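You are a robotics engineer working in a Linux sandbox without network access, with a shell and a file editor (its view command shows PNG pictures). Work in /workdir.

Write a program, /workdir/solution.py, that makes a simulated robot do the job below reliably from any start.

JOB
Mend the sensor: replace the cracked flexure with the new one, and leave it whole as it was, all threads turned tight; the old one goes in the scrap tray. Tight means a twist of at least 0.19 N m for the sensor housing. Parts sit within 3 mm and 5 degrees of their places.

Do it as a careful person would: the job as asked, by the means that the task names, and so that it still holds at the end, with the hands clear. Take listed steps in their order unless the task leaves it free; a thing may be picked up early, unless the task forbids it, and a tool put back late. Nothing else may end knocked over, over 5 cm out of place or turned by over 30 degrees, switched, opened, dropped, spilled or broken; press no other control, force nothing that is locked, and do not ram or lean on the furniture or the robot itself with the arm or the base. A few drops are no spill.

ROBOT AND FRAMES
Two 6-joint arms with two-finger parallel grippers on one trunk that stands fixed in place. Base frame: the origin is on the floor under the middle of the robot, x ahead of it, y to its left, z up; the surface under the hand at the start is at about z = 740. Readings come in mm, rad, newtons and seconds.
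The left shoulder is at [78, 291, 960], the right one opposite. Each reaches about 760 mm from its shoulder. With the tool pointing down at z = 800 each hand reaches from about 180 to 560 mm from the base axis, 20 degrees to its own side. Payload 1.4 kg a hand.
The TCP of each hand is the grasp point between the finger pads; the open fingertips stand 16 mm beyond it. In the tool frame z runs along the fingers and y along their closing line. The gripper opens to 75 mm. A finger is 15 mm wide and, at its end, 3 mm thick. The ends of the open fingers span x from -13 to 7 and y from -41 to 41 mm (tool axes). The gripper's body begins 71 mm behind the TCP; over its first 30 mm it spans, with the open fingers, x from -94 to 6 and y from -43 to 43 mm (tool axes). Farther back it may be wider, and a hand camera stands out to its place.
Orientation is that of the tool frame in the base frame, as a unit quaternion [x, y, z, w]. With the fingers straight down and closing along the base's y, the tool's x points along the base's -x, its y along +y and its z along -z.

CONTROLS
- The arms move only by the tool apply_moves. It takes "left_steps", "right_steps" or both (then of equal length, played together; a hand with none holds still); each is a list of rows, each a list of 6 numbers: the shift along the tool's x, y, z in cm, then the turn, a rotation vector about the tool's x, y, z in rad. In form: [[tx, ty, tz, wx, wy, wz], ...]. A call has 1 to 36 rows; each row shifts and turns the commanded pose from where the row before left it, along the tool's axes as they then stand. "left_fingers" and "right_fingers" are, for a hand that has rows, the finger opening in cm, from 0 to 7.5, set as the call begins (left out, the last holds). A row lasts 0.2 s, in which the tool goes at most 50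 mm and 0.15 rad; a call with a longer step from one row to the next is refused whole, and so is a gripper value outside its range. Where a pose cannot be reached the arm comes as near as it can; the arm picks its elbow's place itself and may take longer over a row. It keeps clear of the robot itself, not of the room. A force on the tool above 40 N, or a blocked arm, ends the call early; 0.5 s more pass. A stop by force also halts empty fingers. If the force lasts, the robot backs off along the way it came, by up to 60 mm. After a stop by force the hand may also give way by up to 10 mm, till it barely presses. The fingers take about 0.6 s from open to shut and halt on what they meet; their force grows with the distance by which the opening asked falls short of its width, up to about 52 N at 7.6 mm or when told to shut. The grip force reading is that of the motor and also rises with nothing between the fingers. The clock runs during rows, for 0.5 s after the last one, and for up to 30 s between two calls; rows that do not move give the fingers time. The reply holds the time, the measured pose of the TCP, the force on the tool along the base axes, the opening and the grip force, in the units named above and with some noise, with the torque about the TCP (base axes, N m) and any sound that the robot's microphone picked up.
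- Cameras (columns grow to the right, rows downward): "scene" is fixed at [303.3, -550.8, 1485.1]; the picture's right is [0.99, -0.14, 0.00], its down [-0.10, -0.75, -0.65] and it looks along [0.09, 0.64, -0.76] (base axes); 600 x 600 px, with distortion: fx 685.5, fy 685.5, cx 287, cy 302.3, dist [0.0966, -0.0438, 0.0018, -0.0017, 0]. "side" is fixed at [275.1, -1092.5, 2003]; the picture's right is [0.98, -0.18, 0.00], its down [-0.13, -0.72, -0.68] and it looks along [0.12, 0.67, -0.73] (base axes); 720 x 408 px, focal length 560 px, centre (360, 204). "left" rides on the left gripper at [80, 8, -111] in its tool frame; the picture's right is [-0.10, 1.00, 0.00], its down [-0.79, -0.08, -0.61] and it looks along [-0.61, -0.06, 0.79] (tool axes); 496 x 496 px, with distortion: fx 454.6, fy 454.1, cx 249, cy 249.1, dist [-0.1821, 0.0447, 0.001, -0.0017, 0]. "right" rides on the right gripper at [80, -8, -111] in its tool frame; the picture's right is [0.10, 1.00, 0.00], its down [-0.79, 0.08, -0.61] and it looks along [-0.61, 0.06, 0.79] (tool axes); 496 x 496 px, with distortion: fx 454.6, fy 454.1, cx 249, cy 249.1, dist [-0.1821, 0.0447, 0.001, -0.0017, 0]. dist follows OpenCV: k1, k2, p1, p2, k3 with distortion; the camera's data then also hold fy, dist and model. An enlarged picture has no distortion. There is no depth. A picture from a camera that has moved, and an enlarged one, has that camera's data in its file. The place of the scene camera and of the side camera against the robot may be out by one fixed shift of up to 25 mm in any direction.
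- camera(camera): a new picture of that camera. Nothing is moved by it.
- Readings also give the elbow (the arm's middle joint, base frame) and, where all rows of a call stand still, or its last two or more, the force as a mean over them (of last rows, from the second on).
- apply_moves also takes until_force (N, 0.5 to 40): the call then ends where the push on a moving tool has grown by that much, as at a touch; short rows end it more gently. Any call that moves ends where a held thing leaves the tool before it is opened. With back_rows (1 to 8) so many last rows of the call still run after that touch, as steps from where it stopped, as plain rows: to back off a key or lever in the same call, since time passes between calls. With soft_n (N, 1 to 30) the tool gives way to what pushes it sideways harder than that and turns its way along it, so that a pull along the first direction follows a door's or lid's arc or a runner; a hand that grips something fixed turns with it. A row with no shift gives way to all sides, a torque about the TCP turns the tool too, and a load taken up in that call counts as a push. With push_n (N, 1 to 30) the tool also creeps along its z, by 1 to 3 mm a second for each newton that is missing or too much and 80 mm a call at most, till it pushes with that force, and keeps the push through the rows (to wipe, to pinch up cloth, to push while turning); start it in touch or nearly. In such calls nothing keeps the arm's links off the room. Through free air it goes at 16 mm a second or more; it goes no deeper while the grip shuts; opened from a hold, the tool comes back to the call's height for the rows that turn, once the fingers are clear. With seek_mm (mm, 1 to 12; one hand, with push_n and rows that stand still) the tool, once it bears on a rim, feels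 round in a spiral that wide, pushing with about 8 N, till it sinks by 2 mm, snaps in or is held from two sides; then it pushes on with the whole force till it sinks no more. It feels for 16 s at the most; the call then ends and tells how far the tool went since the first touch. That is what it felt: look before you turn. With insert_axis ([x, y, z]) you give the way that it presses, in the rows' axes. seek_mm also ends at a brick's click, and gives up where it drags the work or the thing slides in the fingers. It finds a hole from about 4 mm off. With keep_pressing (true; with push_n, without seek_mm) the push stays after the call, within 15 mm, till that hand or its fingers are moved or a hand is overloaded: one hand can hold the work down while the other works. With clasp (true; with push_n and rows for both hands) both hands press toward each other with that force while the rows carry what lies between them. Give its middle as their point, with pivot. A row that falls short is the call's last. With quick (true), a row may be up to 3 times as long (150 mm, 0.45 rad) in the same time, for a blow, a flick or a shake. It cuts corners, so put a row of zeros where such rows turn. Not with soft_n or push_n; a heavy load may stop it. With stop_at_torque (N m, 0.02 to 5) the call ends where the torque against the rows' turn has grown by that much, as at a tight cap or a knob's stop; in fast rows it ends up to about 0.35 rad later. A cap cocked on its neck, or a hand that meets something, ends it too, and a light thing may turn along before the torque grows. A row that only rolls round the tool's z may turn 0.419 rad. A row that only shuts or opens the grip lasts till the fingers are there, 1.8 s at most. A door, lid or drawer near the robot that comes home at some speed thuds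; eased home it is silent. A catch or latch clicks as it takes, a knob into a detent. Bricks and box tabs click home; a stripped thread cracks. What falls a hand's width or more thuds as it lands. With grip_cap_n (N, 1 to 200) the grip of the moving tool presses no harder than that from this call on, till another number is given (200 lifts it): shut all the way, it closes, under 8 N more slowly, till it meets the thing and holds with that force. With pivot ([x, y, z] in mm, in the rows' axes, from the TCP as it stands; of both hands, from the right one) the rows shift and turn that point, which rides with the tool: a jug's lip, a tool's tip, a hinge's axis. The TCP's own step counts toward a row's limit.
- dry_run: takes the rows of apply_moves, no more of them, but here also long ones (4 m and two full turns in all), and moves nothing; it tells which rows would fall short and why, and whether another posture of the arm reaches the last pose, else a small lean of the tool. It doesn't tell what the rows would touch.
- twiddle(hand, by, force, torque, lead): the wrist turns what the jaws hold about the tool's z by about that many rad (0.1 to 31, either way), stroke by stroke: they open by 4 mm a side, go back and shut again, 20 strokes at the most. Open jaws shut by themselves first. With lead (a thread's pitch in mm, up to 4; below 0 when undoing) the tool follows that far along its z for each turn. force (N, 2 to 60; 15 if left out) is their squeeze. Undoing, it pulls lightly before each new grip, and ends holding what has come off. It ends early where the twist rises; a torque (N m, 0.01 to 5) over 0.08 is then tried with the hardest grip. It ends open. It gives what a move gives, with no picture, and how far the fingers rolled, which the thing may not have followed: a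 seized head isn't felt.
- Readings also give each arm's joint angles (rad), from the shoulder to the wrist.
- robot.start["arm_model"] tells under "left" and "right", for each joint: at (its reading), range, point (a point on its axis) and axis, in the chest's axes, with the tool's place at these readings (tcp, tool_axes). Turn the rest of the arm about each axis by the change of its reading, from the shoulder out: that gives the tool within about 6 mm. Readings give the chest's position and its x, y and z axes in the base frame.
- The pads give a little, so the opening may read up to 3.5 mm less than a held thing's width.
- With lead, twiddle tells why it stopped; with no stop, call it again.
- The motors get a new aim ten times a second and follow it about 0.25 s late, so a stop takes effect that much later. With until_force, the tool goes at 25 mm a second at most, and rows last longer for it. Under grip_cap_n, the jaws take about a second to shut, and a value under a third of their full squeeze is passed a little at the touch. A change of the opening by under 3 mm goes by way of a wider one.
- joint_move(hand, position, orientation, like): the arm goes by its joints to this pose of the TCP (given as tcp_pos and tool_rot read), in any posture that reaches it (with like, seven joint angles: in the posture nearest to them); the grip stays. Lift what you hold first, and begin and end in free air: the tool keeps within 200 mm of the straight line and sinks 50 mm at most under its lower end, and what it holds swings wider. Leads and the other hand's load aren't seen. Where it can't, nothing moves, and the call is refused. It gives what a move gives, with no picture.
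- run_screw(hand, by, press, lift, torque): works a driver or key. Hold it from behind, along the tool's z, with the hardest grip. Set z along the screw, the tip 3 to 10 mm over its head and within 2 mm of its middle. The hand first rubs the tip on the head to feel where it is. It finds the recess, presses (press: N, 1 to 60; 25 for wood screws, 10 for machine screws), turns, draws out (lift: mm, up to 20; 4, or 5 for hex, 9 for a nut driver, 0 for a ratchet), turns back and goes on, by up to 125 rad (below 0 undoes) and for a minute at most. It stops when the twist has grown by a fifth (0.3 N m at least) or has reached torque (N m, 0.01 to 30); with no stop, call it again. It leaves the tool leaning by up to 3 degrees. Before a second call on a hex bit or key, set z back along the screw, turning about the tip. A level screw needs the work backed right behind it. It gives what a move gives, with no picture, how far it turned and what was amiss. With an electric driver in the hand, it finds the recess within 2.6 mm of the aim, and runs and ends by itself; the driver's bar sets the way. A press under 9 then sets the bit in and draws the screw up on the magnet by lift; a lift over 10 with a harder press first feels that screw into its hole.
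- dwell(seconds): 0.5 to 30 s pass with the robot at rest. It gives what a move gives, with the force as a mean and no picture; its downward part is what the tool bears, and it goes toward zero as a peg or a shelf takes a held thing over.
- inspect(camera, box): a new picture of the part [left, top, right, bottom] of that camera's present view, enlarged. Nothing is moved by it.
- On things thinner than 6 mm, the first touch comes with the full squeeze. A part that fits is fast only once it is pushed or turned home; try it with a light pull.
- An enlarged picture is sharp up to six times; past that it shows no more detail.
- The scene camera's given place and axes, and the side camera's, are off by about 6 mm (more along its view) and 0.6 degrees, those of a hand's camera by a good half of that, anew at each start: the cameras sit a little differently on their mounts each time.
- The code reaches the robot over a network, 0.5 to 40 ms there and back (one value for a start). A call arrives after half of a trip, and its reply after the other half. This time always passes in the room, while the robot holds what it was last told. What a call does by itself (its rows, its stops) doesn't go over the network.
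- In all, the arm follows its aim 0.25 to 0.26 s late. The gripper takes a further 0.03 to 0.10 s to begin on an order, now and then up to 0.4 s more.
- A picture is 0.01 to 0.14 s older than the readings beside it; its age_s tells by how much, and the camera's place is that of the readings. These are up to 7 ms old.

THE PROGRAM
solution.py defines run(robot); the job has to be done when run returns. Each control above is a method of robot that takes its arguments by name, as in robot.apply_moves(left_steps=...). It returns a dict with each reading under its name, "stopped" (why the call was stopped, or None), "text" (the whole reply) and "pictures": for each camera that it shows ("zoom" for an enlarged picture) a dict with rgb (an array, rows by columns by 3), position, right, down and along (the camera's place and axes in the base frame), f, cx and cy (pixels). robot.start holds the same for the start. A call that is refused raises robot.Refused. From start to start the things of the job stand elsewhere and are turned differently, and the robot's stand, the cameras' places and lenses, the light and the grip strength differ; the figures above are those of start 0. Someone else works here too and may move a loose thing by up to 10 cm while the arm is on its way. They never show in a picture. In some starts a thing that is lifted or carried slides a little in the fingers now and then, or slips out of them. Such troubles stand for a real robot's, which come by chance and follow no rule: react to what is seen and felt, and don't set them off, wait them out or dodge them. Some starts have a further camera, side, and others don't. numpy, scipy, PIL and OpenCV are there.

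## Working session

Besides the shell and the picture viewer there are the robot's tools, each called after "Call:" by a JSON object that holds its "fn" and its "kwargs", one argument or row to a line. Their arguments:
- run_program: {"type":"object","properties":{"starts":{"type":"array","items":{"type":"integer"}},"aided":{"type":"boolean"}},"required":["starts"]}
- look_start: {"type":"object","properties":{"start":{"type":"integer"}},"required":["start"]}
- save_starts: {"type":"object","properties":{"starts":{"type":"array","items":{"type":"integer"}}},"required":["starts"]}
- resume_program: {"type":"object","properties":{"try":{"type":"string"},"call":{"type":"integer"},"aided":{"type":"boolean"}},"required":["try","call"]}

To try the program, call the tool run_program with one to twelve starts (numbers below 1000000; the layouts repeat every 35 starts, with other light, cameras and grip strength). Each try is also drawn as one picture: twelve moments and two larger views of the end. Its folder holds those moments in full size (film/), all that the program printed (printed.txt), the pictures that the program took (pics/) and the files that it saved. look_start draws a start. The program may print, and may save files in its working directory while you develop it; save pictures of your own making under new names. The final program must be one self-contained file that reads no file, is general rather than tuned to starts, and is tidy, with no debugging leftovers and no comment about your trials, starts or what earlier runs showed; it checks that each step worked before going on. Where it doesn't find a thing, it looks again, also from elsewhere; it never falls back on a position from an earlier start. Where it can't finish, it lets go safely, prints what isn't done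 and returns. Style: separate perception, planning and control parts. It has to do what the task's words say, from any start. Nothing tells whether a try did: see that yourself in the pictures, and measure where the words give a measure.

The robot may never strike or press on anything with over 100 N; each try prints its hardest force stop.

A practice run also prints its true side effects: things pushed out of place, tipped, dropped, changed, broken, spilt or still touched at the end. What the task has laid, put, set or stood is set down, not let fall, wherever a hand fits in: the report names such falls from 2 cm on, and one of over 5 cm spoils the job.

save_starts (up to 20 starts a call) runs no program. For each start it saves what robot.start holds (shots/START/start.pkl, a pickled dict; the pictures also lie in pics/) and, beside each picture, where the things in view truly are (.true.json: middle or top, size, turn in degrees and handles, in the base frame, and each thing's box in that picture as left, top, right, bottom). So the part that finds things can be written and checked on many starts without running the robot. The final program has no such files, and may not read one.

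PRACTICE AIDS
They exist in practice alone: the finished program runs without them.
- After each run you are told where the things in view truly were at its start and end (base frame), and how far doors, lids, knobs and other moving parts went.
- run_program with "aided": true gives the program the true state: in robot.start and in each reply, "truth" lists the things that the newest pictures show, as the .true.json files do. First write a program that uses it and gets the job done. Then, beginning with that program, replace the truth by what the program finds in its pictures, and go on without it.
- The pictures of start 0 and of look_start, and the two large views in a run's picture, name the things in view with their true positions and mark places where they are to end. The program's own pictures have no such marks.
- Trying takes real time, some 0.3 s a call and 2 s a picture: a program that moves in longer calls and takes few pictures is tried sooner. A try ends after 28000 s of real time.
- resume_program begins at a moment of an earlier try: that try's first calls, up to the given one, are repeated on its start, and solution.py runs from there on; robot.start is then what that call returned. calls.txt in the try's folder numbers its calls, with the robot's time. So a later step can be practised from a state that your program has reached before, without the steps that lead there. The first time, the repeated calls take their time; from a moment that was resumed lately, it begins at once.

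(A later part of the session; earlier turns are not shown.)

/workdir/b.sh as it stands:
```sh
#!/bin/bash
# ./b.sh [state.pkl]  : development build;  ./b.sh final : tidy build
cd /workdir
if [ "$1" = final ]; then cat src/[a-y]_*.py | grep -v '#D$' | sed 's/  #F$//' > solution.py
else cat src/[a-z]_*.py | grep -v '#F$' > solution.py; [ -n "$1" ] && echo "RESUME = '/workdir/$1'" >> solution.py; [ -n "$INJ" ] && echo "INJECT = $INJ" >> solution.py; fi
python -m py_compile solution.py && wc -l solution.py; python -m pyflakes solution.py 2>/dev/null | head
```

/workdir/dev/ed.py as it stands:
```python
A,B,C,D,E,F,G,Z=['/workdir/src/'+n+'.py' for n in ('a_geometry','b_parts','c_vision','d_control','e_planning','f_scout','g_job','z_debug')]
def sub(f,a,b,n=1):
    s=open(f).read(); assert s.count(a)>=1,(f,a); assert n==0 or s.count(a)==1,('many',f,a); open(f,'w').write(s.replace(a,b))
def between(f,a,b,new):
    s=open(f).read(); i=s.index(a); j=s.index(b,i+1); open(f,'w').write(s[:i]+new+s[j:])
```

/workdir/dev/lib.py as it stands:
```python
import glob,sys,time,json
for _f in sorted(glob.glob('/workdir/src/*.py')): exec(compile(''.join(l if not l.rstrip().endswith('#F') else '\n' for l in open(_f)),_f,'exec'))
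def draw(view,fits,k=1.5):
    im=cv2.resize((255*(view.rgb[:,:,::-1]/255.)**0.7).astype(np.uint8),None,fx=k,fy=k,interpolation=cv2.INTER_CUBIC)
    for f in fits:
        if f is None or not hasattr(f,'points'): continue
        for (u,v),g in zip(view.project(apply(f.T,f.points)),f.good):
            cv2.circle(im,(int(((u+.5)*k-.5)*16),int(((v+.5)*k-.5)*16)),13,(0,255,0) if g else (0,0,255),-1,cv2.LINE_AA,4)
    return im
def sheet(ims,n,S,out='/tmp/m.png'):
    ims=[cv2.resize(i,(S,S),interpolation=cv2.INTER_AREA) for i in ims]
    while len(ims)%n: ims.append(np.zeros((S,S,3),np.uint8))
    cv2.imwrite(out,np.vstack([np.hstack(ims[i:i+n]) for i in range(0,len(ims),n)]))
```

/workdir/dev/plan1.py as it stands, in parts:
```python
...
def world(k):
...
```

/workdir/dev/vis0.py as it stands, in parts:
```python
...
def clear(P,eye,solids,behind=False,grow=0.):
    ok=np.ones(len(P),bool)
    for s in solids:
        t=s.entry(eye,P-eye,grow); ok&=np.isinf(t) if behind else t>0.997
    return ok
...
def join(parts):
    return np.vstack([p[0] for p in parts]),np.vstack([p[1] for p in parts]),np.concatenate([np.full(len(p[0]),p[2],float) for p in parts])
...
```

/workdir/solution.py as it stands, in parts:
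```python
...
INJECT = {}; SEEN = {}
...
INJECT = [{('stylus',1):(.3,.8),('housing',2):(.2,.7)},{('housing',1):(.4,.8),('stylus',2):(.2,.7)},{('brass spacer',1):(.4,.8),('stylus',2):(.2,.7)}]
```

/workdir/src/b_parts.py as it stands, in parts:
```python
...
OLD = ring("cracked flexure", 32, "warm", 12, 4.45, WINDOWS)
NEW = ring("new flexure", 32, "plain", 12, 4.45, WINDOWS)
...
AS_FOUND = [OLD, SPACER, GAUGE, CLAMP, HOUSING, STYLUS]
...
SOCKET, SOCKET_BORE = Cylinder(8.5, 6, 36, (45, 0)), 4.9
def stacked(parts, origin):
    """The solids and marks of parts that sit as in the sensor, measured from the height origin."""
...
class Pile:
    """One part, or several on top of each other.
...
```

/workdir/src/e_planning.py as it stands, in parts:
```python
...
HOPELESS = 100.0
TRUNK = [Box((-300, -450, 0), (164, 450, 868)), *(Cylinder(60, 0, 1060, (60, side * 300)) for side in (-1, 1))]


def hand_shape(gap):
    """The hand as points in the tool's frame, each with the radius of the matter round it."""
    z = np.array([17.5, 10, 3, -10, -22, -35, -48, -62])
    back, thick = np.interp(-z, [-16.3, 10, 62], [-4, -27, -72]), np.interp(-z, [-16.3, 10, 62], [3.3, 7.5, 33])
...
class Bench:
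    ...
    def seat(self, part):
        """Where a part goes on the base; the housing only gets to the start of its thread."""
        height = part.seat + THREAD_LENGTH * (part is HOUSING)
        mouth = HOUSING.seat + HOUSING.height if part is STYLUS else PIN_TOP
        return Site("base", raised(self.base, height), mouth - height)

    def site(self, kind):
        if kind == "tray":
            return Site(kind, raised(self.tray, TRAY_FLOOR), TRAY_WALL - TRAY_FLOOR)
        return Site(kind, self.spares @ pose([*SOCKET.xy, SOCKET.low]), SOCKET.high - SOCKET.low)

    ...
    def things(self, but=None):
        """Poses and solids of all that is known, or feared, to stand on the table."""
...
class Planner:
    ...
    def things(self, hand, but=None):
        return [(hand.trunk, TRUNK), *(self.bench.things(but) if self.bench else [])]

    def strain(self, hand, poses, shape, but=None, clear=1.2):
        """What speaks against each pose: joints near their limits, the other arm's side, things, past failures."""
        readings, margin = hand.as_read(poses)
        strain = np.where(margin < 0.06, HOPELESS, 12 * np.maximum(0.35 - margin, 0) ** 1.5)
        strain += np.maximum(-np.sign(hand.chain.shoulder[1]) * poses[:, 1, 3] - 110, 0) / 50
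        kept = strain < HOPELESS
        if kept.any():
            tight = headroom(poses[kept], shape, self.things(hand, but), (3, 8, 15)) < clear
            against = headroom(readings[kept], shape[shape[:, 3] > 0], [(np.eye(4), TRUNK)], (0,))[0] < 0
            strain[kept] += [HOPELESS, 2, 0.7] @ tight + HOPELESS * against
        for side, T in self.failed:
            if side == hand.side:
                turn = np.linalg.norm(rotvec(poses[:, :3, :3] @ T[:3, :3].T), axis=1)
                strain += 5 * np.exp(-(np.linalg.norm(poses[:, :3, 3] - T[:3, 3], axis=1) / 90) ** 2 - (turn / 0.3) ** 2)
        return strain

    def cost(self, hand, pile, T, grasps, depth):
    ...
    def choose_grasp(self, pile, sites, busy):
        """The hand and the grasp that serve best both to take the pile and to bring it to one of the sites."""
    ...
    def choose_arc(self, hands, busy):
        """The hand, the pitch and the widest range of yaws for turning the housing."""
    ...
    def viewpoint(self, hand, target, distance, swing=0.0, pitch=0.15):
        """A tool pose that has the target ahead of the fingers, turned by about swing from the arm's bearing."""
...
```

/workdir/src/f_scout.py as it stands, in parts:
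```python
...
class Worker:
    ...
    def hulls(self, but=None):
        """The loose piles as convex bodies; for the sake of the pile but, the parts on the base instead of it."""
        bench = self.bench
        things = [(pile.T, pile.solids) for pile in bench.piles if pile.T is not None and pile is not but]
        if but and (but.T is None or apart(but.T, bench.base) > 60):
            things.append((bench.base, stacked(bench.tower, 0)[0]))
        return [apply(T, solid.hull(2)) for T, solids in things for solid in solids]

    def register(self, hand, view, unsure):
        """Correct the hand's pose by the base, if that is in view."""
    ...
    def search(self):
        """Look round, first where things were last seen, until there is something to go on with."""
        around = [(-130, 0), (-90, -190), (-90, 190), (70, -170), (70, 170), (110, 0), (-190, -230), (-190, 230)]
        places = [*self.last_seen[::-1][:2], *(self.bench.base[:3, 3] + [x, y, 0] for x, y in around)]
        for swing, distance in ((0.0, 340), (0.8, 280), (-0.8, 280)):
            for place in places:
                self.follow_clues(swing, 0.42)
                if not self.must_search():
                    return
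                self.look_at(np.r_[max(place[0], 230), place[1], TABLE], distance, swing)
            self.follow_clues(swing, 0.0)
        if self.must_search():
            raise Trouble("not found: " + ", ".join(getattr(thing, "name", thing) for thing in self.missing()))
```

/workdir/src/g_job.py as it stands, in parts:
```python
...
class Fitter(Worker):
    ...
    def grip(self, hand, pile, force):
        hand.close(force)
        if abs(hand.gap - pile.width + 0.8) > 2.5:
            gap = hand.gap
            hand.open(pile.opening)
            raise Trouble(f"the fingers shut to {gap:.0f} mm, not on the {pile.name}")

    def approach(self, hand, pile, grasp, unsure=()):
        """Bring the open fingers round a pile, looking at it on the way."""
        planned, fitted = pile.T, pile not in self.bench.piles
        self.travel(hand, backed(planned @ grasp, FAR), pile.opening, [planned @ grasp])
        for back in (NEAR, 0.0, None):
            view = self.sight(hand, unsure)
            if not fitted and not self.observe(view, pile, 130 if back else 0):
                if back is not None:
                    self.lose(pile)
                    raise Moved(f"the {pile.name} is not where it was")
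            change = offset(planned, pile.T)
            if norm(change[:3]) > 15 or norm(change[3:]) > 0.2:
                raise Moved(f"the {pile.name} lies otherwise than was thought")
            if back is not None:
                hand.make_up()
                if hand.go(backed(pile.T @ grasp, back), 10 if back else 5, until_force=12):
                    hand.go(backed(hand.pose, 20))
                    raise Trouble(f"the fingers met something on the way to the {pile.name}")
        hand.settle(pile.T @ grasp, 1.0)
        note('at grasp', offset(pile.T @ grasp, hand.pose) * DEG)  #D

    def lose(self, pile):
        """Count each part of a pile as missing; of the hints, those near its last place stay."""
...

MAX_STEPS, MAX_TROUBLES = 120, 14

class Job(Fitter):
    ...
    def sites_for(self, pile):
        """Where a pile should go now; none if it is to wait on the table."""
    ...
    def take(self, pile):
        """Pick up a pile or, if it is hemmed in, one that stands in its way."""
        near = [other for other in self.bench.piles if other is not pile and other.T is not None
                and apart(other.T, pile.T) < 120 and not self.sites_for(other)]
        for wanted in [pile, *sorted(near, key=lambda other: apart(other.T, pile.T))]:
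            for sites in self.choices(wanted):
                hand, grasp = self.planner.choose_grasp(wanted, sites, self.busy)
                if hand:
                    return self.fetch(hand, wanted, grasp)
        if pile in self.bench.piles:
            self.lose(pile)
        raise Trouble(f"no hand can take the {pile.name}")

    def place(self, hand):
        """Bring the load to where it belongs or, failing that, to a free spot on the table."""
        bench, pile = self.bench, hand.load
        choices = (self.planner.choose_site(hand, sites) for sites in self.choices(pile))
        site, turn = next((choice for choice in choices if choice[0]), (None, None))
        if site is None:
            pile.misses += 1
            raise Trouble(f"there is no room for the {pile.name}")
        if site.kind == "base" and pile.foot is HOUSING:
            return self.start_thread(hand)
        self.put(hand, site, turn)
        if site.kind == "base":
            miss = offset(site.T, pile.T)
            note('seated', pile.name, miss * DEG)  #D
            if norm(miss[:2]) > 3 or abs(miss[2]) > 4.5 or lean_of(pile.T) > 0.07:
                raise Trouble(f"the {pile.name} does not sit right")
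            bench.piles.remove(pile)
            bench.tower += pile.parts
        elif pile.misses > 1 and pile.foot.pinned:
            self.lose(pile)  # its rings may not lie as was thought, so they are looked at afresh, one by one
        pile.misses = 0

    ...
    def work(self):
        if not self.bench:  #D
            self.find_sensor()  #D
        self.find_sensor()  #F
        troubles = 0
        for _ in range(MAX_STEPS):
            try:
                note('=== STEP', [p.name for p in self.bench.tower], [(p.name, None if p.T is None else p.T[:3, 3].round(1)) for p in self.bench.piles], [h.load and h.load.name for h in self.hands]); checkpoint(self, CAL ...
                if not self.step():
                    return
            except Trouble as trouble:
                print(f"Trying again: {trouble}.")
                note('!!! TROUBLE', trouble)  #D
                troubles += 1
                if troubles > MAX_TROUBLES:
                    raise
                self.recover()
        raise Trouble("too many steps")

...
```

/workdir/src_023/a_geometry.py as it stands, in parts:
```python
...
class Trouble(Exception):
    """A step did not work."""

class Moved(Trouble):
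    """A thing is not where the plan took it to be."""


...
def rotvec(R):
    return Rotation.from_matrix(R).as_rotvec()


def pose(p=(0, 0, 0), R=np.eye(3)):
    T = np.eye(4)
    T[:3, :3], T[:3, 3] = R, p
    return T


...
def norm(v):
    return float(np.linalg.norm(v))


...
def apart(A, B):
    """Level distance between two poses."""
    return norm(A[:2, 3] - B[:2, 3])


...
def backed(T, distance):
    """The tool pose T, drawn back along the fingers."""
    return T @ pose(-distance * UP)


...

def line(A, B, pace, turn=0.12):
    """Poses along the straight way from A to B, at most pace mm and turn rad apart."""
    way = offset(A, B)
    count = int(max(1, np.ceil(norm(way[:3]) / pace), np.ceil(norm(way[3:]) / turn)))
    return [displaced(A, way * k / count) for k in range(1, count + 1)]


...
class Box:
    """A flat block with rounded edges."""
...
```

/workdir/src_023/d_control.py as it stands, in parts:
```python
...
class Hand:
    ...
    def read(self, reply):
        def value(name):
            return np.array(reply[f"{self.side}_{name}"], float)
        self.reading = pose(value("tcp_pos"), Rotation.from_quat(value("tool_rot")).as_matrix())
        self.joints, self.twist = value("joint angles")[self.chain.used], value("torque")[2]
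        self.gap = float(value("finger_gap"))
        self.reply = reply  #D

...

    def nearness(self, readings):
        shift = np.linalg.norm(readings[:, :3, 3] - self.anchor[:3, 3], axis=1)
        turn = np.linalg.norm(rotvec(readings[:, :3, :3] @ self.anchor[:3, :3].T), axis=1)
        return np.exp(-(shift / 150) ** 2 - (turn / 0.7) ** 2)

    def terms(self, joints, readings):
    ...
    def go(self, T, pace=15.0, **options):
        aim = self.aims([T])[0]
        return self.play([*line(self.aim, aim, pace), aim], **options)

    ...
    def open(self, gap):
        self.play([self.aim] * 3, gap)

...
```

```bash
cd /workdir; cat > /tmp/e.py <<'E'
exec(open('/workdir/dev/ed.py').read())
sub(E,'''for side in (-1, 1))]


def hand_shape''','''for side in (-1, 1))]
# The hands keep to the bench round the sensor: off the wall at its left and the leaflets that lean behind it.
BOUNDS = [Box((-500, 440, 0), (900, 900, 900)), *(Box((170 + z / 2, -900, 0), (900, 900, z + 30)) for z in range(0, 270, 60))]


def hand_shape''')
sub(E,'''        return [(hand.trunk, TRUNK), *(self.bench.things(but) if self.bench else [])]
''','''        around = [(pose(self.bench.base[:3, 3]), BOUNDS), *self.bench.things(but)] if self.bench else []
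        return [(hand.trunk, TRUNK), *around]
''')
sub(E,'''        for side, T in self.failed:
            if side == hand.side:
                turn = np.linalg.norm(rotvec(poses[:, :3, :3] @ T[:3, :3].T), axis=1)
                strain += 5 * np.exp(-(np.linalg.norm(poses[:, :3, 3] - T[:3, 3], axis=1) / 90) ** 2 - (turn / 0.3) ** 2)
        return strain
''','''        failures = sum(closeness(poses, T, 90, 0.3) for side, T in self.failed if side == hand.side)
        return strain + 5 * failures + HOPELESS * (failures > 1.4)
''')
sub(D,'''    def nearness(self, readings):
        shift = np.linalg.norm(readings[:, :3, 3] - self.anchor[:3, 3], axis=1)
        turn = np.linalg.norm(rotvec(readings[:, :3, :3] @ self.anchor[:3, :3].T), axis=1)
        return np.exp(-(shift / 150) ** 2 - (turn / 0.7) ** 2)
''','''    def nearness(self, readings):
        return closeness(readings, self.anchor, 150, 0.7)
''')
sub(A,'''def line(A, B''','''def closeness(poses, T, shift, turn):
    """From 1 for poses that equal T towards 0 for those that differ by much more than this shift or turn."""
    shifts, turns = poses[:, :3, 3] - T[:3, 3], rotvec(poses[:, :3, :3] @ T[:3, :3].T)
    return np.exp(-((shifts / shift) ** 2 + (turns / turn) ** 2).sum(1))


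def line(A, B''')
# approach failures are remembered
sub(G,'''            gap = hand.gap
            hand.open(pile.opening)
''','''            gap = hand.gap
            self.planner.failed.append((hand.side, hand.pose))
            hand.open(pile.opening)
''')
sub(G,'''                if back is not None:
                    self.lose(pile)
''','''                if back is not None:
                    self.planner.failed.append((hand.side, planned @ grasp))
                    self.lose(pile)
''')
sub(G,'''                    hand.go(backed(hand.pose, 20))
''','''                    self.planner.failed.append((hand.side, planned @ grasp))
                    hand.go(backed(hand.pose, 20))
''')
sub(G,'''            bench.tower += pile.parts
''','''            bench.tower += pile.parts
            self.planner.failed.clear()
''')
sub(G,'''                and apart(other.T, pile.T) < 120 and not self.sites_for(other)]''','''                and apart(other.T, pile.T) < 120 and not other.depth]''')
sub(F,'''            things.append((bench.base, stacked(bench.tower, 0)[0]))
''','''            things.append((bench.base, stacked(bench.tower, 0)[0]))
        if but and but.T is not None and not but.depth and bench.spares is not None:
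            things.append((bench.spares, [SOCKET]))
''')
sub(F,'''for the sake of the pile but, the parts on the base instead of it."""''','''for the sake of the pile but, what else may hide it instead of it."""''')
sub(G,'MAX_STEPS, MAX_TROUBLES = 120, 14','MAX_STEPS, MAX_TROUBLES, MAX_REPEATS = 120, 16, 5')
sub(G,'''        troubles = 0
''','''        troubles = []
''')
sub(G,'''                troubles += 1
                if troubles > MAX_TROUBLES:
''','''                troubles += [str(trouble)] * (3 if isinstance(trouble, Missing) else 1)
                if len(troubles) > MAX_TROUBLES or troubles.count(str(trouble)) > MAX_REPEATS:
''')
sub(A,'''class Moved(Trouble):''','''class Missing(Trouble):
    """A long search has not turned a thing up."""


class Moved(Trouble):''')
sub(F,'raise Trouble("not found: "','raise Missing("not found: "')
E
python /tmp/e.py; cat > dev/plan2.py <<'E'
exec(open('/workdir/dev/plan1.py').read().split("if __name__")[0])
out=[]
def note(*a): out.append(a)
for k in range(20):
  line_=[]
  for bounds in (BOUNDS,[]):
    keepB=BOUNDS; BOUNDS=bounds
    job,th=world(k); b=job.bench; new=b.piles[0]; res=[]
    b.tower=[OLD]; s=b.seat(OLD)
    job.planner.choose_grasp(Pile([OLD],s.T,s.depth),[b.site('tray')],None); res.append(out[-1][2:4])
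    b.tower=[]
    job.planner.choose_grasp(new,[b.seat(NEW)],None); res.append(out[-1][2:4])
    b.tower=AS_FOUND[:-1]; job.planner.choose_arc(job.hands,None); res.append((out[-1][-1]-out[-1][-2],out[-1][2]))
    res.append(min((job.planner.viewpoint(h,b.tray[:3,3],270)[1],h.side) for h in job.hands))
    line_.append(' '.join(f'{c:5.1f}{str(s)[0]}' for c,s in res)); BOUNDS=keepB
  print(k,' | '.join(line_))
E
python dev/plan2.py
```

```text
0   2.8l   2.1r   3.5l   0.2l |   2.8l   2.1r   3.5l   0.2l
1   2.8l   3.4r   3.5r   0.2l |   2.8l   3.4r   3.5r   0.2l
2   3.0l   2.2r   2.6r   0.2l |   3.0l   2.2r   2.6r   0.2l
3   2.8l   2.1l   3.5l   0.2l |   2.8l   2.1l   3.5l   0.2l
(guess)(guess)4   2.8l   2.1l   3.5l   0.2l |   2.8l   2.1l   3.5l   0.2l
5   2.8l   2.1l   3.5l   0.2l |   2.8l   2.1l   3.5l   0.2l
6   2.8l   2.1l   3.5r   0.2l |   2.8l   2.1l   3.5r   0.2l
(guess)(guess)7   2.8l   2.8l   3.5l   0.2l |   2.8l   2.8l   3.5l   0.2l
(guess)(guess)8   3.0l   2.2r   2.6r   0.2l |   3.0l   2.2r   2.6r   0.2l
(guess)(guess)9   2.8l   2.1l   3.5l   0.2l |   2.8l   2.1l   3.5l   0.2l
10   2.8l   2.1r   3.5l   0.2l |   2.8l   2.1r   3.5l   0.2l
(guess)(guess)11   2.8l   2.2l   3.5l   0.2l |   2.8l   2.2l   3.5l   0.2l
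12   3.0l   2.2r   2.6r   0.2l |   3.0l   2.2r   2.6r   0.2l
(guess)(guess)13   2.8l   2.1l   3.5l   0.2l |   2.8l   2.1l   3.5l   0.2l
14   2.8l   2.1l   3.5l   0.2l |   2.8l   2.1l   3.5l   0.2l
15   2.8l   3.4r   3.5r   0.2l |   2.8l   3.4r   3.5r   0.2l
16   2.8l   2.1r   3.5r   0.2l |   2.8l   2.1r   3.5r   0.2l
17   3.0l   2.2r   2.6r   0.2l |   3.0l   2.2r   2.6r   0.2l
18   2.8l   2.8l   3.5r   0.2l |   2.8l   2.8l   3.5r   0.2l
19   2.8l   5.3r   3.5l   0.2l |   2.8l   5.3r   3.5l   0.2l
```

```bash
cd /workdir; ./b.sh; grep -c "^INJECT = \[" solution.py; rm -rf src_026; cp -r src src_026
```

```text
2325 solution.py
0
```

Call:
{"fn": "run_program", "kwargs": {
  "starts": [20,21,22,23,24,25,26,27,28,29,30,31]
}}

```text
start 20: the program ran to its end; ended at 500 s after 275 calls; force stops 0; side effects: none; picture: runs/026_start20/film.png
truly, at the start (base frame, mm): new flexure middle [495.0, 40.0, 746.0], turned 67.0 degrees; stylus middle [375.0, 40.0, 821.0], turned -90.0 degrees; sensor housing middle [375.0, 40.0, 793.0], turned -90.0 degrees; scrap tray top [473.0, 181.0, 744.0], turned -85.0 degrees; ring light middle [380.0, -282.0, 752.0], turned -90.0 degrees; camera middle [465.0, -282.0, 766.0], turned -90.0 degrees; long lens middle [465.0, -360.0, 774.0], turned -90.0 degrees; lens cap middle [385.0, -362.0, 752.0], turned -90.0 degrees; grey projector board middle [340.0, -320.0, 748.0], turned -90.0 degrees; spacer middle [310.0, -365.0, 761.0], turned -90.0 degrees; diffuser ring middle [292.0, -282.0, 751.0], turned -90.0 degrees; pattern projector middle [210.0, -275.0, 771.0], turned -90.0 degrees; green spares board middle [335.0, -125.0, 758.0], turned -90.0 degrees; face plate middle [470.0, -570.0, 760.0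], turned -90.0 degrees; camera head base middle [325.0, -570.0, 772.0], turned -90.0 degrees; scrap tray middle [473.0, 181.0, 752.0], turned -85.0 degrees
truly, at the end (base frame, mm): stylus middle [375.0, 39.0, 821.0], turned -120.0 degrees; sensor housing middle [375.0, 40.0, 793.0], turned -52.0 degrees; cracked flexure middle [476.0, 181.0, 750.0], turned -57.0 degrees; scrap tray top [473.0, 181.0, 744.0], turned -85.0 degrees; spacer middle [310.0, -365.0, 761.0], turned -90.0 degrees; diffuser ring middle [292.0, -282.0, 751.0], turned -90.0 degrees; ring light middle [380.0, -282.0, 752.0], turned -90.0 degrees; long lens middle [465.0, -360.0, 774.0], turned -90.0 degrees; pattern projector middle [210.0, -275.0, 771.0], turned -90.0 degrees; lens cap middle [385.0, -362.0, 752.0], turned -90.0 degrees; grey projector board middle [340.0, -320.0, 748.0], turned -90.0 degrees; knurled nut middle [255.0, -365.0, 754.0], turned -90.0 degrees; camera middle [465.0, -282.0, 766.0], turned -90.0 degrees; green spares board middle [334.0, -125.0, 758.0], turned -90.0 degrees; scrap tray middle [473.0, 181.0, 752.0], turned -85.0 degrees
The sensor is mended and the cracked flexure lies in the scrap tray.

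start 21: the program ran to its end; ended at 557 s after 298 calls; force stops 0; side effects: none; picture: runs/026_start21/film.png
truly, at the start (base frame, mm): new flexure middle [273.0, 57.0, 746.0], turned -34.0 degrees; stylus middle [375.0, 90.0, 821.0], turned -90.0 degrees; sensor housing middle [375.0, 90.0, 793.0], turned -90.0 degrees; scrap tray top [387.0, 271.0, 744.0], turned -56.0 degrees; long lens middle [465.0, -310.0, 774.0], turned -90.0 degrees; lens cap middle [385.0, -312.0, 752.0], turned -90.0 degrees; ring light middle [380.0, -232.0, 752.0], turned -90.0 degrees; spacer middle [310.0, -315.0, 761.0], turned -90.0 degrees; camera middle [465.0, -232.0, 766.0], turned -90.0 degrees; grey projector board middle [340.0, -270.0, 748.0], turned -90.0 degrees; diffuser ring middle [292.0, -232.0, 751.0], turned -90.0 degrees; knurled nut middle [255.0, -315.0, 754.0], turned -90.0 degrees; pattern projector middle [210.0, -225.0, 771.0], turned -90.0 degrees; face plate middle [470.0, -520.0, 760.0], turned -90.0 degrees; camera head base middle [325.0, -520.0, 772.0], turned -90.0 degrees; face plate rest middle [470.0, -520.0, 748.0], turned -90.0 degrees
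truly, at the end (base frame, mm): new flexure middle [375.0, 90.0, 778.0], turned 90.0 degrees; stylus middle [375.0, 89.0, 821.0], turned -89.0 degrees; sensor housing middle [375.0, 90.0, 793.0], turned 105.0 degrees; cracked flexure middle [392.0, 272.0, 750.0], turned -96.0 degrees; scrap tray top [387.0, 271.0, 744.0], turned -56.0 degrees; spacer middle [310.0, -315.0, 761.0], turned -90.0 degrees; long lens middle [465.0, -310.0, 774.0], turned -90.0 degrees; lens cap middle [385.0, -312.0, 752.0], turned -90.0 degrees; knurled nut middle [255.0, -315.0, 754.0], turned -90.0 degrees; diffuser ring middle [292.0, -232.0, 751.0], turned -90.0 degrees; ring light middle [380.0, -232.0, 752.0], turned -90.0 degrees; grey projector board middle [340.0, -270.0, 748.0], turned -90.0 degrees; pattern projector middle [210.0, -225.0, 771.0], turned -90.0 degrees; scrap tray middle [387.0, 271.0, 752.0], turned -56.0 degrees; camera middle [465.0, -232.0, 766.0], turned -90.0 degrees; green spares board middle [334.0, -75.0, 758.0], turned -90.0 degrees
The sensor is mended and the cracked flexure lies in the scrap tray.

start 22: the program ran to its end; ended at 539 s after 311 calls; force stops 0; side effects: none; picture: runs/026_start22/film.png
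truly, at the start (base frame, mm): new flexure middle [535.0, -91.0, 746.0], turned -99.0 degrees; stylus middle [375.0, -10.0, 821.0], turned -90.0 degrees; sensor housing middle [375.0, -10.0, 793.0], turned -90.0 degrees; scrap tray top [506.0, 54.0, 744.0], turned -72.0 degrees; green spares board middle [335.0, -175.0, 758.0], turned -90.0 degrees; pattern projector middle [210.0, -325.0, 771.0], turned -90.0 degrees; diffuser ring middle [292.0, -332.0, 751.0], turned -90.0 degrees; ring light middle [380.0, -332.0, 752.0], turned -90.0 degrees; camera middle [465.0, -332.0, 766.0], turned -90.0 degrees; grey projector board middle [340.0, -370.0, 748.0], turned -90.0 degrees; marker ball middle [200.0, -390.0, 761.0], turned -90.0 degrees; spacer middle [310.0, -415.0, 761.0], turned -90.0 degrees; scrap tray middle [506.0, 54.0, 752.0], turned -72.0 degrees; knurled nut middle [255.0, -415.0, 754.0], turned -90.0 degrees; lens cap middle [385.0, -412.0, 752.0], turned -90.0 degrees; long lens middle [465.0, -410.0, 774.0], turned -90.0 degrees
truly, at the end (base frame, mm): new flexure middle [375.0, -10.0, 778.0], turned -91.0 degrees; stylus middle [376.0, -10.0, 821.0], turned -90.0 degrees; sensor housing middle [375.0, -10.0, 793.0], turned -55.0 degrees; cracked flexure middle [508.0, 54.0, 750.0], turned -102.0 degrees; scrap tray top [507.0, 55.0, 744.0], turned -72.0 degrees; ring light middle [380.0, -332.0, 752.0], turned -90.0 degrees; diffuser ring middle [292.0, -332.0, 751.0], turned -90.0 degrees; pattern projector middle [210.0, -325.0, 771.0], turned -90.0 degrees; spacer middle [310.0, -415.0, 761.0], turned -90.0 degrees; camera middle [465.0, -332.0, 766.0], turned -90.0 degrees; grey projector board middle [340.0, -370.0, 748.0], turned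 -90.0 degrees; long lens middle [465.0, -410.0, 774.0], turned -90.0 degrees; lens cap middle [385.0, -412.0, 752.0], turned -90.0 degrees; knurled nut middle [255.0, -415.0, 754.0], turned -90.0 degrees; marker ball middle [200.0, -390.0, 761.0], turned -90.0 degrees; green spares board middle [335.0, -175.0, 758.0], turned -90.0 degrees
Trying again: the right hand was stopped: it fell short.
Trying again: the right hand was stopped: it fell short.
Trying again: the right hand has no way to where it should go.
The sensor is mended and the cracked flexure lies in the scrap tray.

start 23: the program ran to its end; ended at 506 s after 283 calls; force stops 0; side effects: none; picture: runs/026_start23/film.png
truly, at the start (base frame, mm): new flexure middle [300.0, -141.0, 746.0], turned 170.0 degrees; stylus middle [475.0, 90.0, 821.0], turned -90.0 degrees; sensor housing middle [475.0, 90.0, 793.0], turned -90.0 degrees; scrap tray top [529.0, 238.0, 744.0], turned -123.0 degrees; pattern projector middle [310.0, -225.0, 771.0], turned -90.0 degrees; green spares board middle [435.0, -75.0, 758.0], turned -90.0 degrees; marker ball middle [300.0, -290.0, 761.0], turned -90.0 degrees; diffuser ring middle [392.0, -232.0, 751.0], turned -90.0 degrees; knurled nut middle [355.0, -315.0, 754.0], turned -90.0 degrees; ring light middle [480.0, -232.0, 752.0], turned -90.0 degrees; spacer middle [410.0, -315.0, 761.0], turned -90.0 degrees; scrap tray middle [529.0, 238.0, 752.0], turned -123.0 degrees; grey projector board middle [440.0, -270.0, 748.0], turned -90.0 degrees; lens cap middle [485.0, -312.0, 752.0], turned -90.0 degrees; camera middle [565.0, -232.0, 766.0], turned -90.0 degrees; long lens middle [565.0, -310.0, 774.0], turned -90.0 degrees
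truly, at the end (base frame, mm): new flexure middle [475.0, 90.0, 778.0], turned -91.0 degrees; stylus middle [476.0, 90.0, 821.0], turned -90.0 degrees; sensor housing middle [475.0, 90.0, 793.0], turned -56.0 degrees; cracked flexure middle [531.0, 237.0, 750.0], turned -84.0 degrees; scrap tray top [529.0, 238.0, 744.0], turned -123.0 degrees; marker ball middle [300.0, -290.0, 761.0], turned -90.0 degrees; pattern projector middle [310.0, -225.0, 771.0], turned -90.0 degrees; knurled nut middle [355.0, -315.0, 754.0], turned -90.0 degrees; spacer middle [410.0, -315.0, 761.0], turned -90.0 degrees; diffuser ring middle [392.0, -232.0, 751.0], turned -90.0 degrees; grey projector board middle [440.0, -270.0, 748.0], turned -90.0 degrees; lens cap middle [485.0, -312.0, 752.0], turned -90.0 degrees; ring light middle [480.0, -232.0, 752.0], turned -90.0 degrees; long lens middle [565.0, -310.0, 774.0], turned -90.0 degrees; camera middle [565.0, -232.0, 766.0], turned -90.0 degrees; scrap tray middle [529.0, 238.0, 752.0], turned -123.0 degrees
The sensor is mended and the cracked flexure lies in the scrap tray.

start 24: the program ran to its end; ended at 9 s after 2 calls; force stops 0; side effects: none; picture: runs/026_start24/film.png
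truly, at the start (base frame, mm): new flexure middle [426.0, -96.0, 746.0], turned -109.0 degrees; stylus middle [541.0, -202.0, 821.0], turned -135.0 degrees; sensor housing middle [541.0, -202.0, 793.0], turned -135.0 degrees; scrap tray top [669.0, -66.0, 744.0], turned -163.0 degrees; green spares board middle [396.0, -290.0, 758.0], turned -135.0 degrees; pattern projector middle [201.0, -308.0, 771.0], turned -135.0 degrees; diffuser ring middle [254.0, -371.0, 751.0], turned -135.0 degrees; ring light middle [317.0, -433.0, 752.0], turned -135.0 degrees; grey projector board middle [262.0, -431.0, 748.0], turned -135.0 degrees; spacer middle [209.0, -442.0, 761.0], turned -135.0 degrees; knurled nut middle [170.0, -403.0, 754.0], turned -135.0 degrees; camera middle [377.0, -493.0, 766.0], turned -135.0 degrees; lens cap middle [264.0, -493.0, 752.0], turned -135.0 degrees; long lens middle [322.0, -548.0, 774.0], turned -135.0 degrees
truly, at the end (base frame, mm): new flexure middle [426.0, -96.0, 746.0], turned -109.0 degrees; stylus middle [541.0, -202.0, 821.0], turned -135.0 degrees; sensor housing middle [541.0, -202.0, 793.0], turned -135.0 degrees; scrap tray top [669.0, -66.0, 744.0], turned -163.0 degrees; pattern projector middle [201.0, -308.0, 771.0], turned -135.0 degrees; green spares board middle [396.0, -290.0, 758.0], turned -135.0 degrees; diffuser ring middle [254.0, -371.0, 751.0], turned -135.0 degrees; ring light middle [317.0, -433.0, 752.0], turned -135.0 degrees; grey projector board middle [262.0, -431.0, 748.0], turned -135.0 degrees; spacer middle [209.0, -442.0, 761.0], turned -135.0 degrees; camera middle [377.0, -493.0, 766.0], turned -135.0 degrees; knurled nut middle [170.0, -403.0, 754.0], turned -135.0 degrees; lens cap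 middle [264.0, -493.0, 752.0], turned -135.0 degrees; long lens middle [322.0, -548.0, 774.0], turned -135.0 degrees
Trying again: the left hand has no way to where it should go.
Trying again: the left hand has no way to where it should go.
Trying again: the left hand has no way to where it should go.
Trying again: the left hand has no way to where it should go.
Trying again: the left hand has no way to where it should go.
Trying again: the left hand has no way to where it should go.
Given up: the left hand has no way to where it should go. Not done: the cracked flexure is still in the sensor.
The left hand stays where it is: the left hand has no way to where it should go.

start 25: the program ran to its end; ended at 504 s after 274 calls; force stops 0; side effects: none; picture: runs/026_start25/film.png
truly, at the start (base frame, mm): new flexure middle [459.0, 33.0, 746.0], turned -131.0 degrees; stylus middle [375.0, 140.0, 821.0], turned -90.0 degrees; sensor housing middle [375.0, 140.0, 793.0], turned -90.0 degrees; scrap tray top [441.0, 313.0, 744.0], turned -93.0 degrees; long lens middle [465.0, -260.0, 774.0], turned -90.0 degrees; lens cap middle [385.0, -262.0, 752.0], turned -90.0 degrees; spacer middle [310.0, -265.0, 761.0], turned -90.0 degrees; grey projector board middle [340.0, -220.0, 748.0], turned -90.0 degrees; ring light middle [380.0, -182.0, 752.0], turned -90.0 degrees; camera middle [465.0, -182.0, 766.0], turned -90.0 degrees; knurled nut middle [255.0, -265.0, 754.0], turned -90.0 degrees; diffuser ring middle [292.0, -182.0, 751.0], turned -90.0 degrees; face plate middle [470.0, -470.0, 760.0], turned -90.0 degrees; camera head base middle [325.0, -470.0, 772.0], turned -90.0 degrees; face plate rest middle [470.0, -470.0, 748.0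], turned -90.0 degrees; marker ball middle [200.0, -240.0, 761.0], turned -90.0 degrees
truly, at the end (base frame, mm): new flexure middle [375.0, 140.0, 778.0], turned -90.0 degrees; stylus middle [376.0, 140.0, 821.0], turned -90.0 degrees; sensor housing middle [375.0, 140.0, 793.0], turned -50.0 degrees; cracked flexure middle [443.0, 314.0, 750.0], turned -63.0 degrees; scrap tray top [441.0, 313.0, 744.0], turned -93.0 degrees; spacer middle [310.0, -265.0, 761.0], turned -90.0 degrees; long lens middle [465.0, -260.0, 774.0], turned -90.0 degrees; lens cap middle [385.0, -262.0, 752.0], turned -90.0 degrees; knurled nut middle [255.0, -265.0, 754.0], turned -90.0 degrees; marker ball middle [200.0, -240.0, 761.0], turned -90.0 degrees; grey projector board middle [340.0, -220.0, 748.0], turned -90.0 degrees; diffuser ring middle [292.0, -182.0, 751.0], turned -90.0 degrees; ring light middle [380.0, -182.0, 752.0], turned -90.0 degrees; scrap tray middle [441.0, 313.0, 752.0], turned -93.0 degrees; pattern projector middle [210.0, -175.0, 771.0], turned -90.0 degrees; camera middle [465.0, -182.0, 766.0], turned -90.0 degrees
The sensor is mended and the cracked flexure lies in the scrap tray.

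start 26: the program ran to its end; ended at 504 s after 275 calls; force stops 0; side effects: none; picture: runs/026_start26/film.png
truly, at the start (base frame, mm): new flexure middle [438.0, -11.0, 750.0], turned -119.0 degrees; stylus middle [475.0, 90.0, 821.0], turned -90.0 degrees; sensor housing middle [475.0, 90.0, 793.0], turned -90.0 degrees; scrap tray top [519.0, 265.0, 744.0], turned -94.0 degrees; pattern projector middle [310.0, -225.0, 771.0], turned -90.0 degrees; green spares board middle [409.0, -65.0, 758.0], turned -109.0 degrees; diffuser ring middle [392.0, -232.0, 751.0], turned -90.0 degrees; marker ball middle [300.0, -290.0, 761.0], turned -90.0 degrees; knurled nut middle [355.0, -315.0, 754.0], turned -90.0 degrees; ring light middle [480.0, -232.0, 752.0], turned -90.0 degrees; scrap tray middle [519.0, 265.0, 752.0], turned -94.0 degrees; grey projector board middle [440.0, -270.0, 748.0], turned -90.0 degrees; spacer middle [410.0, -315.0, 761.0], turned -90.0 degrees; lens cap middle [485.0, -312.0, 752.0], turned -90.0 degrees; camera middle [565.0, -232.0, 766.0], turned -90.0 degrees
truly, at the end (base frame, mm): new flexure middle [475.0, 90.0, 778.0], turned -90.0 degrees; stylus middle [476.0, 89.0, 821.0], turned -90.0 degrees; sensor housing middle [475.0, 90.0, 793.0], turned -59.0 degrees; cracked flexure middle [520.0, 263.0, 750.0], turned -63.0 degrees; scrap tray top [519.0, 265.0, 744.0], turned -94.0 degrees; marker ball middle [300.0, -290.0, 761.0], turned -90.0 degrees; pattern projector middle [310.0, -225.0, 771.0], turned -90.0 degrees; knurled nut middle [355.0, -315.0, 754.0], turned -90.0 degrees; spacer middle [410.0, -315.0, 761.0], turned -90.0 degrees; diffuser ring middle [392.0, -232.0, 751.0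], turned -90.0 degrees; grey projector board middle [440.0, -270.0, 748.0], turned -90.0 degrees; lens cap middle [485.0, -312.0, 752.0], turned -90.0 degrees; ring light middle [480.0, -232.0, 752.0], turned -90.0 degrees; long lens middle [565.0, -310.0, 774.0], turned -90.0 degrees; scrap tray middle [519.0, 265.0, 752.0], turned -94.0 degrees; camera middle [565.0, -232.0, 766.0], turned -90.0 degrees
The sensor is mended and the cracked flexure lies in the scrap tray.

start 27: the program ran to its end; ended at 835 s after 506 calls; force stops 0; side effects: none; picture: runs/026_start27/film.png
truly, at the start (base frame, mm): new flexure middle [384.0, -185.0, 752.0], turned -10.0 degrees; stylus middle [375.0, -10.0, 821.0], turned -90.0 degrees; sensor housing middle [375.0, -10.0, 793.0], turned -90.0 degrees; scrap tray top [432.0, 189.0, 744.0], turned -118.0 degrees; green spares board middle [308.0, -168.0, 758.0], turned -111.0 degrees; pattern projector middle [210.0, -325.0, 771.0], turned -90.0 degrees; diffuser ring middle [292.0, -332.0, 751.0], turned -90.0 degrees; ring light middle [380.0, -332.0, 752.0], turned -90.0 degrees; scrap tray middle [432.0, 189.0, 752.0], turned -118.0 degrees; grey projector board middle [340.0, -370.0, 748.0], turned -90.0 degrees; camera middle [465.0, -332.0, 766.0], turned -90.0 degrees; marker ball middle [200.0, -390.0, 761.0], turned -90.0 degrees; spacer middle [310.0, -415.0, 761.0], turned -90.0 degrees; knurled nut middle [255.0, -415.0, 754.0], turned -90.0 degrees; lens cap middle [385.0, -412.0, 752.0], turned -90.0 degrees; long lens middle [465.0, -410.0, 774.0], turned -90.0 degrees
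truly, at the end (base frame, mm): new flexure middle [375.0, -10.0, 778.0], turned -90.0 degrees; stylus middle [375.0, -9.0, 821.0], turned -87.0 degrees; sensor housing middle [375.0, -10.0, 793.0], turned 30.0 degrees; cracked flexure middle [435.0, 187.0, 750.0], turned -79.0 degrees; scrap tray top [432.0, 189.0, 744.0], turned -118.0 degrees; diffuser ring middle [292.0, -332.0, 751.0], turned -90.0 degrees; ring light middle [380.0, -332.0, 752.0], turned -90.0 degrees; pattern projector middle [210.0, -325.0, 771.0], turned -90.0 degrees; spacer middle [310.0, -415.0, 761.0], turned -90.0 degrees; camera middle [465.0, -332.0, 766.0], turned -90.0 degrees; grey projector board middle [340.0, -370.0, 748.0], turned -90.0 degrees; long lens middle [465.0, -410.0, 774.0], turned -90.0 degrees; lens cap middle [385.0, -412.0, 752.0], turned -90.0 degrees; knurled nut middle [255.0, -415.0, 754.0], turned -90.0 degrees; marker ball middle [200.0, -390.0, 761.0], turned -90.0 degrees; green spares board middle [307.0, -168.0, 758.0], turned -111.0 degrees
Trying again: the stylus is not seen where it was put.
Trying again: the right hand has no way to where it should go.
Trying again: the right hand was stopped: stopped in row 12 (right hand): the held thing left the tool; the commanded pose is now the measured one.
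Trying again: the brass spacer lies otherwise than was thought.
The sensor is mended and the cracked flexure lies in the scrap tray.

start 28: the program ran to its end; ended at 187 s after 91 calls; force stops 0; side effects: none; picture: runs/026_start28/film.png
truly, at the start (base frame, mm): new flexure middle [583.0, 122.0, 746.0], turned 78.0 degrees; stylus middle [475.0, 90.0, 821.0], turned -90.0 degrees; sensor housing middle [475.0, 90.0, 793.0], turned -90.0 degrees; scrap tray top [523.0, 234.0, 744.0], turned -97.0 degrees; spacer middle [410.0, -315.0, 761.0], turned -90.0 degrees; knurled nut middle [355.0, -315.0, 754.0], turned -90.0 degrees; diffuser ring middle [392.0, -232.0, 751.0], turned -90.0 degrees; grey projector board middle [440.0, -270.0, 748.0], turned -90.0 degrees; marker ball middle [300.0, -290.0, 761.0], turned -90.0 degrees; lens cap middle [485.0, -312.0, 752.0], turned -90.0 degrees; pattern projector middle [310.0, -225.0, 771.0], turned -90.0 degrees; ring light middle [480.0, -232.0, 752.0], turned -90.0 degrees; long lens middle [565.0, -310.0, 774.0], turned -90.0 degrees; camera middle [565.0, -232.0, 766.0], turned -90.0 degrees; camera head base middle [425.0, -520.0, 772.0], turned -90.0 degrees; green spares board middle [435.0, -75.0, 758.0], turned -90.0 degrees
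truly, at the end (base frame, mm): new flexure middle [583.0, 122.0, 746.0], turned 78.0 degrees; pressure ring middle [475.0, 90.0, 811.0], turned -90.0 degrees; stylus middle [479.0, -74.0, 791.0], turned -100.0 degrees; sensor housing middle [475.0, 90.0, 797.0], turned 30.0 degrees; scrap tray top [523.0, 234.0, 744.0], turned -97.0 degrees; scrap tray middle [523.0, 234.0, 752.0], turned -97.0 degrees; green spares board middle [435.0, -75.0, 758.0], turned -90.0 degrees; force sensor leaflet middle [762.0, 211.0, 873.0], turned -89.0 degrees; ring light middle [480.0, -232.0, 752.0], turned -90.0 degrees; camera middle [565.0, -232.0, 766.0], turned -90.0 degrees; diffuser ring middle [392.0, -232.0, 751.0], turned -90.0 degrees; pattern projector middle [310.0, -225.0, 771.0], turned -90.0 degrees; marker ball middle [300.0, -290.0, 761.0], turned -90.0 degrees; knurled nut middle [355.0, -315.0, 754.0], turned -90.0 degrees; grey projector board middle [440.0, -270.0, 748.0], turned -90.0 degrees; spacer middle [410.0, -315.0, 761.0], turned -90.0 degrees
Trying again: the left hand was stopped: stopped in row 12 (left hand): the held thing left the tool; the commanded pose is now the measured one.
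Given up: the left hand was stopped: it fell short. Not done: the cracked flexure is still in the sensor.
The left hand stays where it is: the left hand has no way to where it should go.

start 29: the program ran to its end; ended at 539 s after 298 calls; force stops 0; side effects: none; picture: runs/026_start29/film.png
truly, at the start (base frame, mm): new flexure middle [515.0, -156.0, 752.0], turned -129.0 degrees; stylus middle [475.0, -10.0, 821.0], turned -90.0 degrees; sensor housing middle [475.0, -10.0, 793.0], turned -90.0 degrees; scrap tray top [517.0, 157.0, 744.0], turned -90.0 degrees; pattern projector middle [310.0, -325.0, 771.0], turned -90.0 degrees; green spares board middle [457.0, -184.0, 758.0], turned -98.0 degrees; scrap tray middle [517.0, 157.0, 752.0], turned -90.0 degrees; diffuser ring middle [392.0, -332.0, 751.0], turned -90.0 degrees; marker ball middle [300.0, -390.0, 761.0], turned -90.0 degrees; ring light middle [480.0, -332.0, 752.0], turned -90.0 degrees; knurled nut middle [355.0, -415.0, 754.0], turned -90.0 degrees; grey projector board middle [440.0, -370.0, 748.0], turned -90.0 degrees; spacer middle [410.0, -415.0, 761.0], turned -90.0 degrees
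truly, at the end (base frame, mm): new flexure middle [517.0, -156.0, 752.0], turned -129.0 degrees; brass spacer middle [561.0, -1.0, 745.0], turned -113.0 degrees; gauge board middle [336.0, 177.0, 745.0], turned -109.0 degrees; pressure ring middle [400.0, 97.0, 745.0], turned -47.0 degrees; stylus middle [501.0, -190.0, 791.0], turned -88.0 degrees; sensor housing middle [351.0, -13.0, 769.0], turned 18.0 degrees; cracked flexure middle [519.0, 157.0, 750.0], turned -70.0 degrees; scrap tray top [517.0, 157.0, 744.0], turned -90.0 degrees; green spares board middle [457.0, -184.0, 758.0], turned -98.0 degrees; camera middle [565.0, -332.0, 766.0], turned -90.0 degrees; ring light middle [480.0, -332.0, 752.0], turned -90.0 degrees; diffuser ring middle [392.0, -332.0, 751.0], turned -90.0 degrees; grey projector board middle [440.0, -370.0, 748.0], turned -90.0 degrees; long lens middle [565.0, -410.0, 774.0], turned -90.0 degrees; lens cap middle [485.0, -412.0, 752.0], turned -90.0 degrees; force sensor leaflet middle [772.0, -16.0, 873.0], turned -85.0 degrees
Trying again: the right hand was stopped: stopped in row 11 (right hand): the held thing left the tool; the commanded pose is now the measured one.
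Trying again: the brass spacer is not where it was.
Trying again: the right hand was stopped: stopped in row 10 (right hand): the held thing left the tool; the commanded pose is now the measured one.
Trying again: the right hand has no way to where it should go.
Trying again: the right hand has no way to where it should go.
Trying again: there is no room for the new flexure.
Trying again: there is no room for the new flexure.
Trying again: there is no room for the new flexure.
Trying again: the right hand has no way to where it should go.
Trying again: the right hand has no way to where it should go.
Trying again: the right hand has no way to where it should go.
Trying again: the right hand has no way to where it should go.
Given up: the right hand has no way to where it should go. Not done: the new flexure is not fitted; the brass spacer is not fitted; the gauge board is not fitted; the pressure ring is not fitted; the housing is not fitted; the stylus is not fitted; the housing is not tight.
The right hand stays where it is: the right hand has no way to where it should go.

start 30: the program ran to its end; ended at 555 s after 313 calls; force stops 0; side effects: none; picture: runs/026_start30/film.png
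truly, at the start (base frame, mm): new flexure middle [444.0, -101.0, 746.0], turned 14.0 degrees; stylus middle [475.0, 140.0, 821.0], turned -90.0 degrees; sensor housing middle [475.0, 140.0, 793.0], turned -90.0 degrees; scrap tray top [520.0, 308.0, 744.0], turned -79.0 degrees; spacer middle [410.0, -265.0, 761.0], turned -90.0 degrees; knurled nut middle [355.0, -265.0, 754.0], turned -90.0 degrees; lens cap middle [485.0, -262.0, 752.0], turned -90.0 degrees; grey projector board middle [440.0, -220.0, 748.0], turned -90.0 degrees; marker ball middle [300.0, -240.0, 761.0], turned -90.0 degrees; diffuser ring middle [392.0, -182.0, 751.0], turned -90.0 degrees; ring light middle [480.0, -182.0, 752.0], turned -90.0 degrees; pattern projector middle [310.0, -175.0, 771.0], turned -90.0 degrees; long lens middle [565.0, -260.0, 774.0], turned -90.0 degrees; camera head base middle [425.0, -470.0, 772.0], turned -90.0 degrees; camera middle [565.0, -182.0, 766.0], turned -90.0 degrees; face plate middle [570.0, -470.0, 760.0], turned -90.0 degrees
truly, at the end (base frame, mm): new flexure middle [475.0, 140.0, 778.0], turned 90.0 degrees; stylus middle [476.0, 140.0, 821.0], turned -119.0 degrees; sensor housing middle [475.0, 140.0, 793.0], turned -61.0 degrees; cracked flexure middle [524.0, 309.0, 750.0], turned -109.0 degrees; scrap tray top [521.0, 308.0, 744.0], turned -79.0 degrees; marker ball middle [300.0, -240.0, 761.0], turned -90.0 degrees; knurled nut middle [355.0, -265.0, 754.0], turned -90.0 degrees; spacer middle [410.0, -265.0, 761.0], turned -90.0 degrees; pattern projector middle [310.0, -175.0, 771.0], turned -90.0 degrees; diffuser ring middle [392.0, -182.0, 751.0], turned -90.0 degrees; lens cap middle [485.0, -262.0, 752.0], turned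 -90.0 degrees; grey projector board middle [440.0, -220.0, 748.0], turned -90.0 degrees; ring light middle [480.0, -182.0, 752.0], turned -90.0 degrees; long lens middle [565.0, -260.0, 774.0], turned -90.0 degrees; camera head base middle [425.0, -470.0, 772.0], turned -90.0 degrees; scrap tray middle [521.0, 308.0, 752.0], turned -79.0 degrees
The sensor is mended and the cracked flexure lies in the scrap tray.

start 31: the program ran to its end; ended at 501 s after 275 calls; force stops 0; side effects: none; picture: runs/026_start31/film.png
truly, at the start (base frame, mm): new flexure middle [418.0, -181.0, 752.0], turned -19.0 degrees; stylus middle [375.0, -10.0, 821.0], turned -90.0 degrees; sensor housing middle [375.0, -10.0, 793.0], turned -90.0 degrees; scrap tray top [459.0, 147.0, 744.0], turned -81.0 degrees; green spares board middle [391.0, -149.0, 758.0], turned -60.0 degrees; pattern projector middle [210.0, -325.0, 771.0], turned -90.0 degrees; diffuser ring middle [292.0, -332.0, 751.0], turned -90.0 degrees; ring light middle [380.0, -332.0, 752.0], turned -90.0 degrees; scrap tray middle [459.0, 147.0, 752.0], turned -81.0 degrees; grey projector board middle [340.0, -370.0, 748.0], turned -90.0 degrees; camera middle [465.0, -332.0, 766.0], turned -90.0 degrees; marker ball middle [200.0, -390.0, 761.0], turned -90.0 degrees; spacer middle [310.0, -415.0, 761.0], turned -90.0 degrees; knurled nut middle [255.0, -415.0, 754.0], turned -90.0 degrees; long lens middle [465.0, -410.0, 774.0], turned -90.0 degrees; force sensor leaflet middle [663.0, 76.0, 873.0], turned -95.0 degrees
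truly, at the end (base frame, mm): new flexure middle [375.0, -10.0, 778.0], turned 90.0 degrees; stylus middle [375.0, -10.0, 821.0], turned -100.0 degrees; sensor housing middle [375.0, -10.0, 793.0], turned 17.0 degrees; cracked flexure middle [461.0, 145.0, 750.0], turned -21.0 degrees; scrap tray top [461.0, 147.0, 744.0], turned -81.0 degrees; diffuser ring middle [292.0, -332.0, 751.0], turned -90.0 degrees; pattern projector middle [210.0, -325.0, 771.0], turned -90.0 degrees; ring light middle [380.0, -332.0, 752.0], turned -90.0 degrees; spacer middle [310.0, -415.0, 761.0], turned -90.0 degrees; grey projector board middle [340.0, -370.0, 748.0], turned -90.0 degrees; knurled nut middle [255.0, -415.0, 754.0], turned -90.0 degrees; marker ball middle [200.0, -390.0, 761.0], turned -90.0 degrees; green spares board middle [391.0, -149.0, 758.0], turned -60.0 degrees; scrap tray middle [461.0, 147.0, 752.0], turned -81.0 degrees
The sensor is mended and the cracked flexure lies in the scrap tray.
```

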